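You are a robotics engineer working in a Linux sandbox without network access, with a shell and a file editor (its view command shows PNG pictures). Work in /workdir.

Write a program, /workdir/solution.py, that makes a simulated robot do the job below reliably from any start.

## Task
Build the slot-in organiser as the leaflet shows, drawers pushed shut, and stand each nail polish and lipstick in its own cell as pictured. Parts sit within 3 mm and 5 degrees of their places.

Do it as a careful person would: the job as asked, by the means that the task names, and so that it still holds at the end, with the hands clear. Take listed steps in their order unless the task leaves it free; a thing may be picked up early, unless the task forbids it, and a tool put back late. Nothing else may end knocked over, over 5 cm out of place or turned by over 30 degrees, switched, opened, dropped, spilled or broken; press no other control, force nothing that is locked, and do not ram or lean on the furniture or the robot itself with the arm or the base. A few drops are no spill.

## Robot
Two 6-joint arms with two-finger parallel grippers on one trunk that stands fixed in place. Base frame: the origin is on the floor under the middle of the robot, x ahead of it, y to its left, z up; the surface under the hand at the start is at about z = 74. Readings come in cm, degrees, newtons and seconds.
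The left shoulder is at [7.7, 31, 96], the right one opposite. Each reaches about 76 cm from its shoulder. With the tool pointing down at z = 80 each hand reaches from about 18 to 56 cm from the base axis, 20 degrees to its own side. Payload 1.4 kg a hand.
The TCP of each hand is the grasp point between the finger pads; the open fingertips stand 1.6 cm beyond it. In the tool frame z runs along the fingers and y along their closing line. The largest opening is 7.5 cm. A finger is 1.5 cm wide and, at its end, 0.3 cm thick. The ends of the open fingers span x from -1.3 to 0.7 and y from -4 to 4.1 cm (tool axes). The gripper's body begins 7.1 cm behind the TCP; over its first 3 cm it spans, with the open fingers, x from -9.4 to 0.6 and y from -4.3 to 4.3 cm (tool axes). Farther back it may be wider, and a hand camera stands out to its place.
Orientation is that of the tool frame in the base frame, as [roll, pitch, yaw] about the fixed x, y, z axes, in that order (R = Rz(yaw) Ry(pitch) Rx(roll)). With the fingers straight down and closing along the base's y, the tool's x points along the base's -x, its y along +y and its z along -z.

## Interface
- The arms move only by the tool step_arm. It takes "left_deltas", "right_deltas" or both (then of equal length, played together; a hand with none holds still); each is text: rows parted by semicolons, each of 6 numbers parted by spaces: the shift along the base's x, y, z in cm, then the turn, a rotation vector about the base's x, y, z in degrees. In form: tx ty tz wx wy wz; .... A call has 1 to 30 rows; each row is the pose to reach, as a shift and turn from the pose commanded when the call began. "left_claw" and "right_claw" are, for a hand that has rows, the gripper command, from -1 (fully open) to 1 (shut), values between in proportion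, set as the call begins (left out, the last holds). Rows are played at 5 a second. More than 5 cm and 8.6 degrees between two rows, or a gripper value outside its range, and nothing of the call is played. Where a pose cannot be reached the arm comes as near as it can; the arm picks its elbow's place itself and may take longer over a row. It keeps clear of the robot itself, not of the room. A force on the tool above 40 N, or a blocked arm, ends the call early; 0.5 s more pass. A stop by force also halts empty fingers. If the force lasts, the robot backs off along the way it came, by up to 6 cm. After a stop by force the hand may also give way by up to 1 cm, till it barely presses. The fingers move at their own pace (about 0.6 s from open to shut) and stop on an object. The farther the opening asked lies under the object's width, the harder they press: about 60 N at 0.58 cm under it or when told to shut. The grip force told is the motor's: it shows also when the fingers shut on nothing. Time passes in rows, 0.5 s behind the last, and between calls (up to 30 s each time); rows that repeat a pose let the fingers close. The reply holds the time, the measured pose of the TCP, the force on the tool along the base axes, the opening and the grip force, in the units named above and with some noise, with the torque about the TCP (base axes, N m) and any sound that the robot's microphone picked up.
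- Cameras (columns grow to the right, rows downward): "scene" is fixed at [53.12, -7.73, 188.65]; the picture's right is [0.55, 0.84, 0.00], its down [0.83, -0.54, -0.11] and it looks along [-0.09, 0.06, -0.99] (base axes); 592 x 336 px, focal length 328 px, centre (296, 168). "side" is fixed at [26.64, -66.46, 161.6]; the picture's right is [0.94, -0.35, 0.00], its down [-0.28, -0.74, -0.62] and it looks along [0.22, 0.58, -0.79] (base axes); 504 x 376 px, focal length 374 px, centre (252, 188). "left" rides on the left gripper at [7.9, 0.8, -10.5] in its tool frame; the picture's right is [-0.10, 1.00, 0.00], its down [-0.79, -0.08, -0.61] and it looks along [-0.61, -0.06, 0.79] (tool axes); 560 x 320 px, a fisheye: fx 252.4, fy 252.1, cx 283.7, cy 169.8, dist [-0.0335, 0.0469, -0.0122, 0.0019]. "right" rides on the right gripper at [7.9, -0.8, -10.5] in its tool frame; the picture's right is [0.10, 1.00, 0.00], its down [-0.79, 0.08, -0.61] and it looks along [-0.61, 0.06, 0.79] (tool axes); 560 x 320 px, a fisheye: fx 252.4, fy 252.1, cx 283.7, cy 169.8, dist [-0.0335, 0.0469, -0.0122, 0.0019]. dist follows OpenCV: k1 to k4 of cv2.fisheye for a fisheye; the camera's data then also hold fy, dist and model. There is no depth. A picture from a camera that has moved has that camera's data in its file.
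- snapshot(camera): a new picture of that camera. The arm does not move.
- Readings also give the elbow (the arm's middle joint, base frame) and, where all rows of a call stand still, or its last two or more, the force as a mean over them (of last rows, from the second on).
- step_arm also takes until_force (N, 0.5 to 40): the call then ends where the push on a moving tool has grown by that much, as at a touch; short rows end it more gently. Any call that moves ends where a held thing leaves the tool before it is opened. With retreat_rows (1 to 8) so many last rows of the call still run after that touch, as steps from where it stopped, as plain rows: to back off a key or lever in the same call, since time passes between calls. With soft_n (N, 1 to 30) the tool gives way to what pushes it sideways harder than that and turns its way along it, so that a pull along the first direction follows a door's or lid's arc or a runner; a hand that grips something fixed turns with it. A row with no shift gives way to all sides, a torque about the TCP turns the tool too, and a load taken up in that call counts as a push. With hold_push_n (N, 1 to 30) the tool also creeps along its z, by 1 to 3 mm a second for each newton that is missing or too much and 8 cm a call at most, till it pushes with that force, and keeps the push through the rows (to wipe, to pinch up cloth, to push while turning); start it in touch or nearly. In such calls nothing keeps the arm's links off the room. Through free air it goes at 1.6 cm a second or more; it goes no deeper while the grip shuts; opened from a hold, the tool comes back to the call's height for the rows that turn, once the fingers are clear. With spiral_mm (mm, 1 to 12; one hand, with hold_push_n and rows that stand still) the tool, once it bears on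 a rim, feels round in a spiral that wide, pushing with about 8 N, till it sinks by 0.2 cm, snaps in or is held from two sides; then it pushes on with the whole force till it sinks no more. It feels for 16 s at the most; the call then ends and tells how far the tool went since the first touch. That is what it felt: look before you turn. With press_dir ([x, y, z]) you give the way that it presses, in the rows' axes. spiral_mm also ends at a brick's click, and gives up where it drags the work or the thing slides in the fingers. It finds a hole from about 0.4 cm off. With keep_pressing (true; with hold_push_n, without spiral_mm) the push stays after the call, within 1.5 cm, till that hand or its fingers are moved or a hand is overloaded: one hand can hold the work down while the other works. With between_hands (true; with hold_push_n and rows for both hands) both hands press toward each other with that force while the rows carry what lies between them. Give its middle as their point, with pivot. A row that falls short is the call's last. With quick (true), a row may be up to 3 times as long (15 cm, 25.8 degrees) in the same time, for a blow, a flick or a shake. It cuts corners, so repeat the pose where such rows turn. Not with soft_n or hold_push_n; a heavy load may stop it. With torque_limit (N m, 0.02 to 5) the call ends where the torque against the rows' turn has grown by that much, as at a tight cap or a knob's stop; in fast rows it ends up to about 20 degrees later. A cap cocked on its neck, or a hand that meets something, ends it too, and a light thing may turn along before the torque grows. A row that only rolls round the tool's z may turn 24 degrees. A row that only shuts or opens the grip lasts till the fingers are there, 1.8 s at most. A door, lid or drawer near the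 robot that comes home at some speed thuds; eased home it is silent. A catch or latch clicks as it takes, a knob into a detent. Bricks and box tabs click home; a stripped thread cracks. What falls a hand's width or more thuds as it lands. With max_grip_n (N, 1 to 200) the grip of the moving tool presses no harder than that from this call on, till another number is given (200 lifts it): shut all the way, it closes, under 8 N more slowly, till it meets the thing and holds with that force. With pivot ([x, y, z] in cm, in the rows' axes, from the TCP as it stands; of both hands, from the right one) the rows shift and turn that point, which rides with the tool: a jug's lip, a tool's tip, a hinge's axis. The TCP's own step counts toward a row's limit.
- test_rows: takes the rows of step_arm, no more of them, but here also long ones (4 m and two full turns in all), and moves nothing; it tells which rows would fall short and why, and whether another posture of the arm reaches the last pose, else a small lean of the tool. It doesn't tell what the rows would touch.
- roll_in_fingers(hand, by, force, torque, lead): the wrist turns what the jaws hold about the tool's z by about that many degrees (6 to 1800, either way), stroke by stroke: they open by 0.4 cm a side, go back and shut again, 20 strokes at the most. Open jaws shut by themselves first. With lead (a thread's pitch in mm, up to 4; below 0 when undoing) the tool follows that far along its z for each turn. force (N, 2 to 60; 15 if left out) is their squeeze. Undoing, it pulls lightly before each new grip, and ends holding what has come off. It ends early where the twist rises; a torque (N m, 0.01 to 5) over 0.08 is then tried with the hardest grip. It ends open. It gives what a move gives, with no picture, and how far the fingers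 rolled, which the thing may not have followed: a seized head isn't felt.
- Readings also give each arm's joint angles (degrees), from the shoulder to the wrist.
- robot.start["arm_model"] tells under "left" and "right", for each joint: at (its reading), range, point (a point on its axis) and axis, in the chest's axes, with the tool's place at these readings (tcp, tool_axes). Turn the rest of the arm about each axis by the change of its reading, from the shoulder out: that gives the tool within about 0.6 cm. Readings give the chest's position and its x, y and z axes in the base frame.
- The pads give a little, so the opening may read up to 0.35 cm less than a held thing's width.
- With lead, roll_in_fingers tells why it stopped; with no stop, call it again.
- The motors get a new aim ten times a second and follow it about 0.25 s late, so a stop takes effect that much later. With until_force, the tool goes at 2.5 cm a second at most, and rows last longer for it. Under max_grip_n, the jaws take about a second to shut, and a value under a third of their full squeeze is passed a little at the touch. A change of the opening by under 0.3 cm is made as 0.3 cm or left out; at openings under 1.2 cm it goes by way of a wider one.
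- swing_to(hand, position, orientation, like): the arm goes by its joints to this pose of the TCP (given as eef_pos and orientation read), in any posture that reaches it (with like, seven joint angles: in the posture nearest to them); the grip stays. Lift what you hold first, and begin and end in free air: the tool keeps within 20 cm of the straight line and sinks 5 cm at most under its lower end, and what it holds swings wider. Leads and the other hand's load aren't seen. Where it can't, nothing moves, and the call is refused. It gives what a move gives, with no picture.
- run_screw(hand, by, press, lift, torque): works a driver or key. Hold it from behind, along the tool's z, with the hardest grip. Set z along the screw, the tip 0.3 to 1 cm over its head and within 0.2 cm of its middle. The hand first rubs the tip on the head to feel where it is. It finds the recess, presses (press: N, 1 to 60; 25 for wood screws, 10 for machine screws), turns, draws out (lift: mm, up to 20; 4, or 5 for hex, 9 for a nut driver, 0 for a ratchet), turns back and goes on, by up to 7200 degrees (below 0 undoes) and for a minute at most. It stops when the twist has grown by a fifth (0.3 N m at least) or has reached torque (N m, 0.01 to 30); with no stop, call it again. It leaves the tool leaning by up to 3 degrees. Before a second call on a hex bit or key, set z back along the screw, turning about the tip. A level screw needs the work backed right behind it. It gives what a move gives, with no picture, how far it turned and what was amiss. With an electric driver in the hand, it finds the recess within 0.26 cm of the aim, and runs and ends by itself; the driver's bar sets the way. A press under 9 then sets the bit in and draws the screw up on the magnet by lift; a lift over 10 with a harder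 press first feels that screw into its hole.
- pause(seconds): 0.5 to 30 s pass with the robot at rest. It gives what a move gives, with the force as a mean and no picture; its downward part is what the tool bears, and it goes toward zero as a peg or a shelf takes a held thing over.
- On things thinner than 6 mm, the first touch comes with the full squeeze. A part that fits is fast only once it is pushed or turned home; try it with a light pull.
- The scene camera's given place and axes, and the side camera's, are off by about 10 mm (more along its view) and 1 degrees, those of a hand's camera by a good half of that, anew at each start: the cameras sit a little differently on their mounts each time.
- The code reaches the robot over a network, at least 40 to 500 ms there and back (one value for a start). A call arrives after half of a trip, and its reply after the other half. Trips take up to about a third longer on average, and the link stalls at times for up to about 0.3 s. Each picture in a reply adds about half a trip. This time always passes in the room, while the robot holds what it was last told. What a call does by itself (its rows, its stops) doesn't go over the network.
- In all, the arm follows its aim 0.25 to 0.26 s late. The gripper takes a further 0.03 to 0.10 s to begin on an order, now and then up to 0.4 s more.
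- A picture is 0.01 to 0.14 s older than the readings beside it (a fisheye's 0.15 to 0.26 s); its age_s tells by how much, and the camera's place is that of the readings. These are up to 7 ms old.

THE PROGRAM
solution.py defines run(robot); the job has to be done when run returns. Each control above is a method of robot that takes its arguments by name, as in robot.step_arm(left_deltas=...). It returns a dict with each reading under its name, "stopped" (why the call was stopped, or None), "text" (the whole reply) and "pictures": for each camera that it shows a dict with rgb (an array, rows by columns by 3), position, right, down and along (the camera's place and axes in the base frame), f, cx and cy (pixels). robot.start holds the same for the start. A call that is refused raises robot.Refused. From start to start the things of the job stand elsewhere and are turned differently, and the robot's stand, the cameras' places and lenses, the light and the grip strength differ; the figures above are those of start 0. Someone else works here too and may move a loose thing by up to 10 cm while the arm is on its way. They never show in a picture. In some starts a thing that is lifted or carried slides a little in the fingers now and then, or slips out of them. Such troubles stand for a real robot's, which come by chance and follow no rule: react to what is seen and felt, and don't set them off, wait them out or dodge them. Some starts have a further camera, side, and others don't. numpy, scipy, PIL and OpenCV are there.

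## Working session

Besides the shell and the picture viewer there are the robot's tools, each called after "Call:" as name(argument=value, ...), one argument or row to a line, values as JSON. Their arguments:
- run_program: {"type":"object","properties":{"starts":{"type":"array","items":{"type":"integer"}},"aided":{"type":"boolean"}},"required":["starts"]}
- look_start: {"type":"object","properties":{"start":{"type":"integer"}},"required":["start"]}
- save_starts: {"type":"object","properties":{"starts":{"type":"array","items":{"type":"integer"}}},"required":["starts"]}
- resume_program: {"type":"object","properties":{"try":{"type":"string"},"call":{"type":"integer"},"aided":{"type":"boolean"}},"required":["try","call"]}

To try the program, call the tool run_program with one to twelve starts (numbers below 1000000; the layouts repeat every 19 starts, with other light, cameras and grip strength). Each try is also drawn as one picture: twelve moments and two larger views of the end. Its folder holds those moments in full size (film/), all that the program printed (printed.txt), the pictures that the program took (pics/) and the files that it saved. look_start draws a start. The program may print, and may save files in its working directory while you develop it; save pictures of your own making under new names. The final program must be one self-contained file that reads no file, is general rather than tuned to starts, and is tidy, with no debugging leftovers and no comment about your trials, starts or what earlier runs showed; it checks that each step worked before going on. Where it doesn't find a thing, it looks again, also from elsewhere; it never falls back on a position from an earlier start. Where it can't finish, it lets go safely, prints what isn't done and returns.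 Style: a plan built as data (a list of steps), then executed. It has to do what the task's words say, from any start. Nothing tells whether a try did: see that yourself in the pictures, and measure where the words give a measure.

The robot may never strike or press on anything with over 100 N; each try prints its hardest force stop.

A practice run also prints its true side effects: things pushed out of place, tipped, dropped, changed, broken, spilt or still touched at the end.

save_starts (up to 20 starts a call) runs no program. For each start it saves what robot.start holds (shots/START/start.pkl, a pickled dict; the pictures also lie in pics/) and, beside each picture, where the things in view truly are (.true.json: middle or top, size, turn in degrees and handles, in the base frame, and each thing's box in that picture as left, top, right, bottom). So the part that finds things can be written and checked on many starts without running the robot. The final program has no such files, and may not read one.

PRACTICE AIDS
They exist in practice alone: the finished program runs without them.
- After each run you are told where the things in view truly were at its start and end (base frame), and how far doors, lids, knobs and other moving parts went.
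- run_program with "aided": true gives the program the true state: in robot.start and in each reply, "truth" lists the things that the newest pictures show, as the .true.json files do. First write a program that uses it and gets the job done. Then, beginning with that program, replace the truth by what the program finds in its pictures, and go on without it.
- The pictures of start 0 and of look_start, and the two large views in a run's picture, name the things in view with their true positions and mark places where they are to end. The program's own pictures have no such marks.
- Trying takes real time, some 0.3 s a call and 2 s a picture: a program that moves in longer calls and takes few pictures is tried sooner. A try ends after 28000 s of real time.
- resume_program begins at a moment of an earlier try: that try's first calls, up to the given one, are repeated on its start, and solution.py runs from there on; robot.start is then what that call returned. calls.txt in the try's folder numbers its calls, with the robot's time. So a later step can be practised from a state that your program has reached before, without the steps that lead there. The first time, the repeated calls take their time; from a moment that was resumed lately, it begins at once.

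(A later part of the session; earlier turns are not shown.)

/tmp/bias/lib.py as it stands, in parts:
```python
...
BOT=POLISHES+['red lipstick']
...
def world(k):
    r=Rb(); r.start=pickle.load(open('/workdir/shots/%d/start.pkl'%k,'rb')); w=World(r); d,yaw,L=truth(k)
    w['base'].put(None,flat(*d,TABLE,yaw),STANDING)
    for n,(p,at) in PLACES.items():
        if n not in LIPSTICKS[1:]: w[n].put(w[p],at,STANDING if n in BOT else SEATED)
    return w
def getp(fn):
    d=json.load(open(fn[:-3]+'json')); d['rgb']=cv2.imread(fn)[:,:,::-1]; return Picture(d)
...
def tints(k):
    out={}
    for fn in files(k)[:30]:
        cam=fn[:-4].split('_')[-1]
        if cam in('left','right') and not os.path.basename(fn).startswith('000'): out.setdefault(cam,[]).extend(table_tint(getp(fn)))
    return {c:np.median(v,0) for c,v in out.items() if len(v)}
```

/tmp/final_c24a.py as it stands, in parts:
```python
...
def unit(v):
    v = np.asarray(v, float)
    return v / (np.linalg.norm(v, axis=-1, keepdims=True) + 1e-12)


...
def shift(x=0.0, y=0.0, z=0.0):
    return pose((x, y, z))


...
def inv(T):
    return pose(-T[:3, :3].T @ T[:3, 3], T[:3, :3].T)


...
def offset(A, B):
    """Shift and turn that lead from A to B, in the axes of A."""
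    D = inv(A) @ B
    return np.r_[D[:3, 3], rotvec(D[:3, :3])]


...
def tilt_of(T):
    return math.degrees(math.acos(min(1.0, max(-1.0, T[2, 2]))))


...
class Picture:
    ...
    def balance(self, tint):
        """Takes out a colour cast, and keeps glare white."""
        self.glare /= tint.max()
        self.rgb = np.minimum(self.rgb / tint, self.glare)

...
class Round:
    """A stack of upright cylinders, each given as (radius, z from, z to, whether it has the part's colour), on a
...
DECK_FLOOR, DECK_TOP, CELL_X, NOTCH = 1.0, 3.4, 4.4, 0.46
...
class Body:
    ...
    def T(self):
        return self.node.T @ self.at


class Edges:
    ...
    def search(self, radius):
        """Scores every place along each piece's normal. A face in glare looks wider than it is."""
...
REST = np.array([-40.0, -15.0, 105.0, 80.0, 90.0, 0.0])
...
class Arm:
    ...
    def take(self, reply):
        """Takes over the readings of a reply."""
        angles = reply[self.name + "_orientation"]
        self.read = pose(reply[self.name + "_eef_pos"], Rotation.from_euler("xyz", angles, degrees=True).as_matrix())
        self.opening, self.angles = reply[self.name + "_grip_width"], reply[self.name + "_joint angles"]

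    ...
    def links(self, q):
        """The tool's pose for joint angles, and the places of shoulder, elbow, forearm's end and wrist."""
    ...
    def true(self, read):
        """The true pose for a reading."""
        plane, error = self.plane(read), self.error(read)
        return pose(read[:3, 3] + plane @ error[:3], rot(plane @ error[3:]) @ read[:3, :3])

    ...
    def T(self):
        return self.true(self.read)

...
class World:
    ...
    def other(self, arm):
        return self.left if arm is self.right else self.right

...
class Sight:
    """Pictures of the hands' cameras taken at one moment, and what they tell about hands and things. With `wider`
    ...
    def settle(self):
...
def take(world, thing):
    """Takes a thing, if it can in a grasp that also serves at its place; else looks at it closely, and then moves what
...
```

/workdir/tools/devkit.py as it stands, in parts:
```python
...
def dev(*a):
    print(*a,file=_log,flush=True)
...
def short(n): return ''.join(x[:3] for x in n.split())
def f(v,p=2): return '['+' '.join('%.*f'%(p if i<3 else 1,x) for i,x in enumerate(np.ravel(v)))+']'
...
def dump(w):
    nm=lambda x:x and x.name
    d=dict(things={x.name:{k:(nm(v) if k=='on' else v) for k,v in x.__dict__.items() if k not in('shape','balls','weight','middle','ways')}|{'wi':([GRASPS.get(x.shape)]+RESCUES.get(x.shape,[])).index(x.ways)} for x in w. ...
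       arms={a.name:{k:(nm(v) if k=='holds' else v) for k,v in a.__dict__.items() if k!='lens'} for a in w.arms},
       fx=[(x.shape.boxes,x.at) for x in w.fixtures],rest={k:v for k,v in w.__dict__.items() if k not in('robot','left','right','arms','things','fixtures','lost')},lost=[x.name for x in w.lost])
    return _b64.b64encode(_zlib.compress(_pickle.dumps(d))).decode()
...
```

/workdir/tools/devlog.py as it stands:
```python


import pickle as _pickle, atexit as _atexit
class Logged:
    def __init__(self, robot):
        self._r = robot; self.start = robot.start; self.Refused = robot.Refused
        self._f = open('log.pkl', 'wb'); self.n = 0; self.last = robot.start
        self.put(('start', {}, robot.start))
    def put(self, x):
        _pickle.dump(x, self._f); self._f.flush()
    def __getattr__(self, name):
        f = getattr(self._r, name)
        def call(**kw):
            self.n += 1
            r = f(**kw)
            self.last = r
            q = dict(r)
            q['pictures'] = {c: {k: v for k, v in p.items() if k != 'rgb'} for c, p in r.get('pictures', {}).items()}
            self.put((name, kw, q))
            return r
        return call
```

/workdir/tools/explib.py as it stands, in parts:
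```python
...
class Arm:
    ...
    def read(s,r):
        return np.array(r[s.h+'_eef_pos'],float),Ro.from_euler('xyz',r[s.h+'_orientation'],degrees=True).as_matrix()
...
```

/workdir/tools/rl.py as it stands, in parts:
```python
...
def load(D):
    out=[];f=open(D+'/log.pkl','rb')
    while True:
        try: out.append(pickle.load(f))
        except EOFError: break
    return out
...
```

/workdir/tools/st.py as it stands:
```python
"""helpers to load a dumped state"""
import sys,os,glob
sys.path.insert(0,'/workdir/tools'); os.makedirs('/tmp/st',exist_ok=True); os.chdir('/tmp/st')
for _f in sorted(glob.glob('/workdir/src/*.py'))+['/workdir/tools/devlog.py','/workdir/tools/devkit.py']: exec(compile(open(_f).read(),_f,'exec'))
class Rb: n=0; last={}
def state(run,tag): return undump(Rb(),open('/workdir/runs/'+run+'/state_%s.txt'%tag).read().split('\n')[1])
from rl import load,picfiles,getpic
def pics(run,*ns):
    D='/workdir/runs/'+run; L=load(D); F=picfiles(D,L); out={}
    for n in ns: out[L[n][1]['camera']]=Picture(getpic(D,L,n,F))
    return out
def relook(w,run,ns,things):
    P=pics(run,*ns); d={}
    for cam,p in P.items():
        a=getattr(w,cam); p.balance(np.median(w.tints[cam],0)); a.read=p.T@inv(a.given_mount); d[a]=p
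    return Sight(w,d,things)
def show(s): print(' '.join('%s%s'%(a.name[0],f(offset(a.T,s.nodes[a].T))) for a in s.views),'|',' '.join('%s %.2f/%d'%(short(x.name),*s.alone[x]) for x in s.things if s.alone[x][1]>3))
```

```bash
cd /workdir; cat > /tmp/bias/e.py <<'E'
exec(open('/workdir/tools/st.py').read())
import re,pickle
out=[]
for D in sorted(glob.glob('/workdir/runs/06[03]_*')):
    run=os.path.basename(D); tags=[t for t in ('24','22','20') if os.path.exists(D+'/state_%s.txt'%t)]
    if not tags: continue
    w=state(run,tags[0]); Rd=w['deck'].T[:3,:3]; L=load(D); name=None; seq=[]; calls=[]; grips=[]
    def flush():
        if name and len(seq)>=2 and calls:
            n,side=calls[0]; side={'l':'left','r':'right'}[side]; a=getattr(w,side)
            def rd(n):
                while side+'_eef_pos' not in L[n][2]: n-=1
                a.take(L[n][2]); return a.read.copy()
            A,B,C=rd(n-1),rd(n),rd(n+1); At=a.true(A)
            h=3.73 if 'lip' in name else 4.0
            cen=seq[0][:2]+h*np.radians([seq[0][4],-seq[0][3]])
            y=unit((Rd.T@At[:3,1])[:2]); x=np.array([y[1],-y[0]])
            d=seq[1][:2]-cen
            out.append(dict(run=run,name=name,side=side,y=y,d=d*10,dy=d@y*10,dx=d@x*10,foot=(seq[1][:2]-seq[0][:2])@y*10,open=offset(A,B),back=offset(B,C),F=A[:3,:3].T@L[n][2][side+'_wrist_force'],grip=grips[-1] if grips else None,n=n,lean=180-tilt_of(At),pre=seq[0],post=seq[1],more=seq[2:]))
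    for l in open(D+'/dev.txt'):
        if l.startswith('##'):
            flush(); m=re.search(r'fit_in (\w+ (polish|lipstick))',l); name=m and m.group(1); seq=[]; calls=[]; grips=[]
        elif 'misfit' in l: seq.append(np.array(l.split('[')[1].split(']')[0].split(),float))
        elif l.startswith('    c') and len(seq)==1:
            m=re.match(r'\s+c(\d+) t\d+ (\w)',l); calls.append((int(m.group(1)),m.group(2)))
        elif 'grip[' in l and not seq: grips.append(np.array(l.split('grip[')[1].split(']')[0].split(),float))
    flush()
pickle.dump(out,open('/tmp/bias/E.pkl','wb'))
for r in out[:64]: print(r['run'][-3:],short(r['name']),r['side'][0],'y',f(r['y'],1),'dy %5.1f dx %5.1f'%(r['dy'],r['dx']),'open y %5.1f x %5.1f'%(r['open'][1]*10,r['open'][0]*10),'back y %5.1f'%(r['back'][1]*10),'lean %2.0f'%r['lean'],'more',*['%.1f'%((m[:2]-r['post'][:2])@r['y']*10) for m in r['more']])
dy=np.array([r['dy'] for r in out]); o=np.array([r['open'][1]*10 for r in out]); b=np.array([r['back'][1]*10 for r in out])
print('sd dy',dy.std(),'dx',np.std([r['dx'] for r in out]),'corr open',np.corrcoef(dy,o)[0,1],'back',np.corrcoef(dy,b)[0,1])
for s in('left','right'):
  for k in('polish','lipstick'):
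    v=[r['dy'] for r in out if r['side']==s and k in r['name']]
    if v: print(s,k,len(v),np.mean(v).round(2),np.std(v).round(2))
E
python3 /tmp/bias/e.py
```

```text
176 teapol r y [-0.7 -0.7] dy  -0.5 dx  -0.0 open y  -0.1 x  -0.3 back y   2.3 lean 26 more
176 yelpol r y [-0.3 -1.0] dy  -0.2 dx   0.4 open y  -0.1 x   1.5 back y   2.4 lean 20 more
176 blupol r y [0.0 -1.0] dy   0.3 dx   0.5 open y  -0.6 x   1.0 back y   2.4 lean 14 more
176 grepol r y [-0.2 1.0] dy   0.5 dx  -2.7 open y   0.1 x   0.1 back y  -0.0 lean  8 more
176 redlip l y [-1.0 0.0] dy   0.5 dx   0.4 open y  -0.2 x  -0.0 back y  -1.6 lean  9 more
176 pinlip l y [0.7 0.7] dy  -0.0 dx  -0.3 open y  -0.5 x  -0.7 back y   2.3 lean  5 more
176 oralip l y [-1.0 0.0] dy   0.8 dx   0.3 open y   0.4 x   0.6 back y  -0.8 lean 19 more
177 teapol r y [-0.7 -0.7] dy  -0.5 dx  -1.6 open y  -0.5 x  -0.6 back y  -0.4 lean 31 more
177 yelpol r y [-0.3 -1.0] dy  -0.2 dx  -1.0 open y   0.2 x   1.5 back y  -1.6 lean 27 more
177 blupol r y [-0.3 1.0] dy   0.1 dx  -1.2 open y  -0.9 x   0.1 back y   3.0 lean 12 more
177 grepol r y [-0.3 1.0] dy   0.4 dx  -1.4 open y   0.7 x  -0.1 back y   2.8 lean 12 more 0.1 0.6
177 grepol r y [-0.2 1.0] dy  -0.2 dx  -1.2 open y  -0.2 x   0.2 back y   2.7 lean 12 more
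177 redlip l y [-1.0 0.0] dy   1.6 dx  -1.2 open y   0.7 x   1.0 back y   0.2 lean 14 more
177 pinlip l y [0.0 1.0] dy  -0.7 dx   1.9 open y   0.4 x  -0.3 back y  -1.4 lean 19 more
177 purlip l y [0.9 0.5] dy   0.2 dx   0.2 open y  -1.7 x  -0.3 back y  -0.2 lean 15 more
177 oralip r y [-0.0 -1.0] dy   0.1 dx  -2.7 open y   0.8 x   0.9 back y  -1.4 lean 15 more
178 teapol r y [-0.3 -1.0] dy   0.1 dx  -1.1 open y   0.0 x  -0.1 back y   1.3 lean 27 more
178 yelpol r y [-0.7 0.7] dy   0.6 dx  -0.8 open y   0.3 x  -0.0 back y  -0.3 lean 11 more 0.0 -0.1
178 yelpol r y [0.0 -1.0] dy  -0.2 dx  -0.2 open y  -0.4 x  -0.3 back y   0.7 lean 21 more
178 blupol r y [-0.0 -1.0] dy  -0.3 dx  -1.4 open y  -0.3 x   0.9 back y   0.5 lean 11 more
178 grepol r y [-0.0 -1.0] dy  -0.6 dx  -0.3 open y   0.1 x  -0.1 back y   1.4 lean 11 more
178 redlip l y [-1.0 0.0] dy  -0.0 dx  -1.3 open y  -0.5 x  -0.7 back y   0.0 lean 38 more
178 pinlip l y [-0.9 -0.5] dy  -1.5 dx  -0.5 open y  -0.2 x   1.3 back y  -0.6 lean 38 more
178 purlip l y [-1.0 0.0] dy   0.5 dx  -0.6 open y   0.3 x   2.5 back y   1.1 lean 35 more
178 oralip r y [-1.0 0.0] dy   0.2 dx  -0.1 open y   0.5 x  -0.5 back y   0.2 lean  5 more
180 teapol r y [-0.7 -0.7] dy   0.4 dx  -0.4 open y  -0.5 x  -0.7 back y  -0.0 lean 32 more
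180 yelpol r y [-0.3 -1.0] dy  -0.2 dx  -0.5 open y   0.2 x   0.2 back y  -0.6 lean 28 more
180 blupol r y [-0.0 -1.0] dy  -0.1 dx  -0.1 open y  -0.3 x  -0.2 back y  -1.6 lean 22 more
180 grepol r y [-0.0 -1.0] dy  -0.5 dx  -0.4 open y   0.2 x   0.2 back y  -1.9 lean 17 more
180 redlip l y [-1.0 0.0] dy  -0.3 dx   0.4 open y  -0.2 x  -0.0 back y   0.2 lean  8 more
180 pinlip l y [0.7 0.7] dy   0.2 dx  -0.3 open y  -0.0 x  -0.3 back y   0.3 lean  6 more
180 purlip l y [0.7 0.7] dy   0.1 dx   0.0 open y   0.4 x   0.3 back y   0.5 lean  5 more
180 oralip l y [0.9 0.5] dy  -0.2 dx   0.5 open y   0.1 x   0.0 back y   0.8 lean 10 more
181 teapol r y [-0.7 -0.7] dy  -1.1 dx  -0.3 open y   0.4 x   0.3 back y   0.3 lean 37 more
181 yelpol r y [-0.5 -0.9] dy   0.1 dx  -0.5 open y   0.0 x  -0.2 back y   0.7 lean 30 more
181 blupol r y [-0.5 -0.9] dy  -1.3 dx  -1.5 open y  -0.0 x  -0.0 back y   2.0 lean 28 more
181 grepol r y [-0.3 -1.0] dy  -0.1 dx  -2.9 open y   0.8 x  -0.6 back y   2.6 lean 23 more 0.2 0.3
181 grepol r y [-0.3 -1.0] dy  -0.6 dx  -1.9 open y   0.4 x   1.1 back y   1.8 lean 22 more
181 redlip l y [-1.0 -0.0] dy   0.4 dx   1.0 open y  -0.0 x  -0.1 back y   0.3 lean 10 more
181 pinlip l y [0.7 0.7] dy  -0.2 dx  -0.3 open y  -0.0 x  -0.2 back y   1.6 lean  5 more
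181 purlip l y [0.7 0.7] dy   0.0 dx  -0.7 open y   0.5 x  -0.2 back y   1.9 lean  6 more
181 oralip l y [-0.0 1.0] dy   0.4 dx  -1.4 open y   0.1 x   0.1 back y   0.4 lean 15 more
182 teapol r y [-0.3 -1.0] dy   0.1 dx  -0.1 open y  -0.3 x   0.6 back y   0.0 lean 15 more
182 yelpol r y [0.0 -1.0] dy   0.1 dx  -0.5 open y   0.6 x   1.3 back y   0.5 lean 11 more
182 blupol r y [-1.0 0.0] dy   2.3 dx   0.3 open y   0.1 x   0.4 back y   1.1 lean  2 more
182 grepol r y [-0.9 0.5] dy   1.3 dx  -0.2 open y   0.3 x  -0.4 back y   1.1 lean  2 more
182 redlip l y [-1.0 -0.0] dy  -2.2 dx  -0.0 open y   0.5 x   3.7 back y  -0.3 lean 33 more
182 pinlip r y [-1.0 -0.0] dy   0.2 dx   0.1 open y  -0.5 x   0.3 back y   0.1 lean  1 more
182 purlip r y [-1.0 -0.0] dy  -0.4 dx   0.1 open y  -0.3 x  -0.1 back y  -0.6 lean  5 more
182 oralip r y [-1.0 0.0] dy  -0.5 dx   0.2 open y   0.5 x  -0.9 back y   0.5 lean  5 more
183 teapol r y [-0.7 -0.7] dy   0.2 dx  -1.7 open y   0.4 x   1.9 back y   0.3 lean 27 more 0.5 0.8
183 teapol l y [-0.9 0.5] dy   1.3 dx   0.1 open y   0.2 x   0.3 back y  -1.5 lean  9 more
183 yelpol r y [-0.5 -0.9] dy  -0.2 dx  -1.3 open y  -1.8 x   1.2 back y  -1.0 lean 22 more
183 blupol r y [-0.3 -1.0] dy   0.3 dx   0.2 open y  -0.3 x   0.7 back y  -1.0 lean 15 more
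183 grepol r y [-0.2 1.0] dy   0.2 dx  -1.6 open y  -0.8 x  -0.1 back y   0.4 lean 12 more
183 redlip l y [-1.0 -0.0] dy   0.6 dx  -0.3 open y   0.0 x   0.0 back y  -2.0 lean  9 more
183 pinlip l y [0.7 0.7] dy   0.1 dx   0.2 open y  -0.1 x  -0.3 back y   1.3 lean  5 more
183 purlip l y [0.7 0.7] dy  -4.6 dx  -6.0 open y   0.2 x  -0.6 back y   1.3 lean 17 more 0.3 -0.6
183 purlip l y [0.7 0.7] dy  -0.1 dx  -0.2 open y   0.1 x  -0.2 back y   3.3 lean 10 more
183 oralip l y [-0.3 1.0] dy   0.1 dx   0.4 open y  -0.7 x   0.6 back y  -0.8 lean 15 more
184 teapol r y [-0.3 -1.0] dy   0.0 dx  -0.7 open y  -0.0 x   0.6 back y  -1.2 lean 25 more
184 yelpol r y [-0.0 -1.0] dy   0.1 dx  -0.5 open y   0.5 x   0.8 back y  -0.4 lean 20 more
184 blupol r y [0.0 -1.0] dy  -0.4 dx   0.5 open y  -0.0 x  -0.0 back y  -0.7 lean 13 more
184 grepol r y [0.0 -1.0] dy  -0.1 dx  -0.2 open y   0.4 x   1.1 back y  -0.2 lean  9 more
sd dy 0.9618427482047446 dx 0.9416514265737046 corr open -0.011322572661963303 back -0.0742656383498237
left polish 2 0.59 0.68
left lipstick 75 -0.05 1.28
right polish 95 -0.01 0.67
right lipstick 23 0.13 0.74
```

```bash
cd /workdir; cat > /tmp/bias/g.py <<'E'
import pickle,numpy as np
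np.set_printoptions(precision=2,suppress=True,linewidth=190)
E=pickle.load(open('/tmp/bias/E.pkl','rb'))
for kind in('polish','lipstick'):
    R=[r for r in E if kind in r['name'] and np.linalg.norm(r['d'])<4]
    dx=np.array([r['dx'] for r in R]); x=np.array([[r['y'][1],-r['y'][0]] for r in R])
    z=np.array([r['pre'][2]*10 for r in R]); tilt=np.array([np.array([r['pre'][4],-r['pre'][3]])@xx for r,xx in zip(R,x)])
    pre=np.array([r['pre'][:2]@xx*10 for r,xx in zip(R,x)]); lean=np.array([r['lean'] for r in R]); op=np.array([r['open'][0]*10 for r in R])
    print(kind,len(R),'dx mean %.2f sd %.2f'%(dx.mean(),dx.std()),'z',z.mean().round(2),z.std().round(2),'tilt',tilt.mean().round(2),tilt.std().round(2))
    X=np.c_[np.ones(len(R)),z,tilt,pre,lean-15,op]
    print('  corr',[round(np.corrcoef(dx,c)[0,1],2) for c in X.T[1:]]); b=np.linalg.lstsq(X,dx,rcond=None)[0]; print('  coef',b,'res',(dx-X@b).std())
    runs=sorted({(r['run'],r['side']) for r in R}); g=[dx[[(r['run'],r['side'])==k for r in R]] for k in runs]
    print('  within-run sd',np.sqrt(sum(((v-v.mean())**2).sum() for v in g)/sum(len(v)-1 for v in g)))
E
python3 /tmp/bias/g.py
```

```text
polish 97 dx mean -0.70 sd 0.83 z 0.12 0.3 tilt -0.17 0.49
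  corr [np.float64(-0.34), np.float64(0.01), np.float64(-0.09), np.float64(-0.2), np.float64(0.13)]
  coef [-0.63 -0.82 -0.28 -0.15 -0.02  0.13] res 0.7556264162752541
  within-run sd 0.7018334380130632
lipstick 96 dx mean -0.08 sd 0.68 z -0.11 0.36 tilt 0.03 0.32
  corr [np.float64(0.15), np.float64(0.03), np.float64(-0.15), np.float64(-0.12), np.float64(-0.1)]
  coef [-0.02  0.28  0.07 -0.15 -0.01 -0.06] res 0.6567372964824576
  within-run sd 0.6483941608743111
```

```bash
cd /workdir; cat > /tmp/bias/s.py <<'E'
exec(open('/tmp/bias/lib.py').read())
R=pickle.load(open('/tmp/bias/R.pkl','rb'))
CFG=[([1.35,(1.53,0,3.3,True),(0.73,4.5,8.0,False)],[1.02,(1.09,0,7.4,True)]),
     ([1.35,(1.53,0,3.3,True),(0.73,4.5,7.92,False)],[1.02,(1.09,0,7.28,True)]),
     ([1.35,(1.53,0,3.4,True),(0.72,4.5,7.92,False)],[1.02,(1.07,0,7.32,True)]),
     ([1.35,(1.5,0,3.4,True),(0.71,4.5,7.96,False)],[1.02,(1.09,0,7.2,True)])]
def job(k):
    out=[[] for c in CFG]; tt=tints(k); w=world(k)
    for r in [r for r in R if r['k']==k]:
        cam=r['cam']; a=getattr(w,cam); o=w.other(a); o.read=o.links(REST)[0]; p=getp(r['fn'])
        if cam in tt: p.balance(tt[cam])
        a.read=w['deck'].T@r['hand']; a.opening=3.0; a.seen_at=a.read; a.doubt=np.diag([.1,.1,.1,.3,.3,.3])**2
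        for c,o_ in zip(CFG,out):
            for n,e in zip(BOT,r['est']):
                w[n].shape=Round(n.split()[0],*c['lip' in n]); w[n].at=shift(*e,DECK_FLOOR)
            things=[w[n] for n in ['deck','base','long divider','left divider','right divider','middle divider']+BOT]
            s=Sight(w,{a:p},things).settle(); Td=s.nodes[w['deck']].T
            o_.append(dict(r,est=np.array([(inv(Td)@s.nodes[w[n]].T)[:2,3] for n in BOT]),sup=np.array([s.alone[w[n]] for n in BOT])))
    return out
from multiprocessing import Pool
with Pool(2) as p: res=p.map(job,list(D))
for j,c in enumerate(CFG):
    Q=sum((x[j] for x in res),[]); pickle.dump(Q,open('/tmp/bias/Q%d.pkl'%j,'wb')); rows=[]
    for r,r0 in zip(Q,sum((x[0] for x in res),[])):
        for i in range(5):
            if r0['sup'][i,0]>0.5 and r0['sup'][i,1]>15:
                v=r['T'][:3,3]-np.r_[r['true'][i],4.0]; u=unit(v[:2]); e=(r['est'][i]-r['true'][i])*10
                rows.append((i,np.linalg.norm(v),np.degrees(np.arcsin(v[2]/np.linalg.norm(v))),e@u,r['sup'][i,0]))
    A=np.array(rows); print(c)
    for name,sel in (('polish',A[:,0]<4),('lipstick',A[:,0]==4)):
        print('  ',name,'sup %.3f'%A[sel,4].mean(),' '.join('el%d%s %.2f+-%.2f'%(lo,'nf'[far],A[m,3].mean(),A[m,3].std()) for lo,hi in ((20,40),(40,60),(60,91)) for far in (0,1) if (m:=sel&(A[:,2]>=lo)&(A[:,2]<hi)&((A[:,1]>22)==far)).sum()>4))
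E
time python3 /tmp/bias/s.py; sed -n '/^def levelled/,/^$/p' src/*.py
```

```text
([1.35, (1.53, 0, 3.3, True), (0.73, 4.5, 8.0, False)], [1.02, (1.09, 0, 7.4, True)])
   polish sup 0.818 el20n -0.97+-0.91 el20f -0.29+-0.98 el40n -0.02+-1.05 el40f -0.15+-0.84 el60n 0.09+-0.59 el60f -0.09+-0.58
   lipstick sup 0.764 el20n 1.46+-1.88 el20f 0.79+-1.38 el40n 1.59+-0.44 el40f 1.19+-0.52 el60n 1.23+-0.41 el60f 0.55+-0.49
([1.35, (1.53, 0, 3.3, True), (0.73, 4.5, 7.92, False)], [1.02, (1.09, 0, 7.28, True)])
   polish sup 0.821 el20n -0.92+-0.56 el20f -0.35+-0.88 el40n -0.35+-0.68 el40f -0.30+-0.68 el60n 0.08+-0.57 el60f -0.11+-0.57
   lipstick sup 0.766 el20n 0.97+-0.93 el20f 0.02+-1.15 el40n 0.34+-0.50 el40f 0.07+-0.40 el60n 0.64+-0.40 el60f 0.01+-0.54
([1.35, (1.53, 0, 3.4, True), (0.72, 4.5, 7.92, False)], [1.02, (1.07, 0, 7.32, True)])
   polish sup 0.823 el20n 0.42+-0.41 el20f 0.42+-0.68 el40n 0.21+-0.47 el40f 0.28+-0.57 el60n 0.25+-0.50 el60f 0.06+-0.54
   lipstick sup 0.771 el20n 1.91+-1.68 el20f 0.28+-1.28 el40n 1.01+-0.46 el40f 0.60+-0.48 el60n 0.86+-0.48 el60f -0.20+-0.63
([1.35, (1.5, 0, 3.4, True), (0.71, 4.5, 7.96, False)], [1.02, (1.09, 0, 7.2, True)])
   polish sup 0.826 el20n 0.72+-0.47 el20f 0.63+-0.69 el40n 0.62+-0.53 el40f 0.59+-0.60 el60n 0.62+-0.51 el60f 0.33+-0.58
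   lipstick sup 0.762 el20n -0.27+-0.93 el20f -0.62+-1.05 el40n -0.42+-0.59 el40f -0.63+-0.31 el60n 0.34+-0.41 el60f -0.31+-0.55
def levelled(T, like, point):
    """The pose near T that differs from another only by a level shift and a turn about the vertical; a point, given
    in their axes, lies straight over or under where it does at T."""
    spot = apply(like, point)
    return pose((apply(T, point) - spot) * (1, 1, 0)) @ about(spot, yaw_of(T @ inv(like)) * UP) @ like

real	1m57.986s
user	3m37.567s
sys	0m0.264s
```

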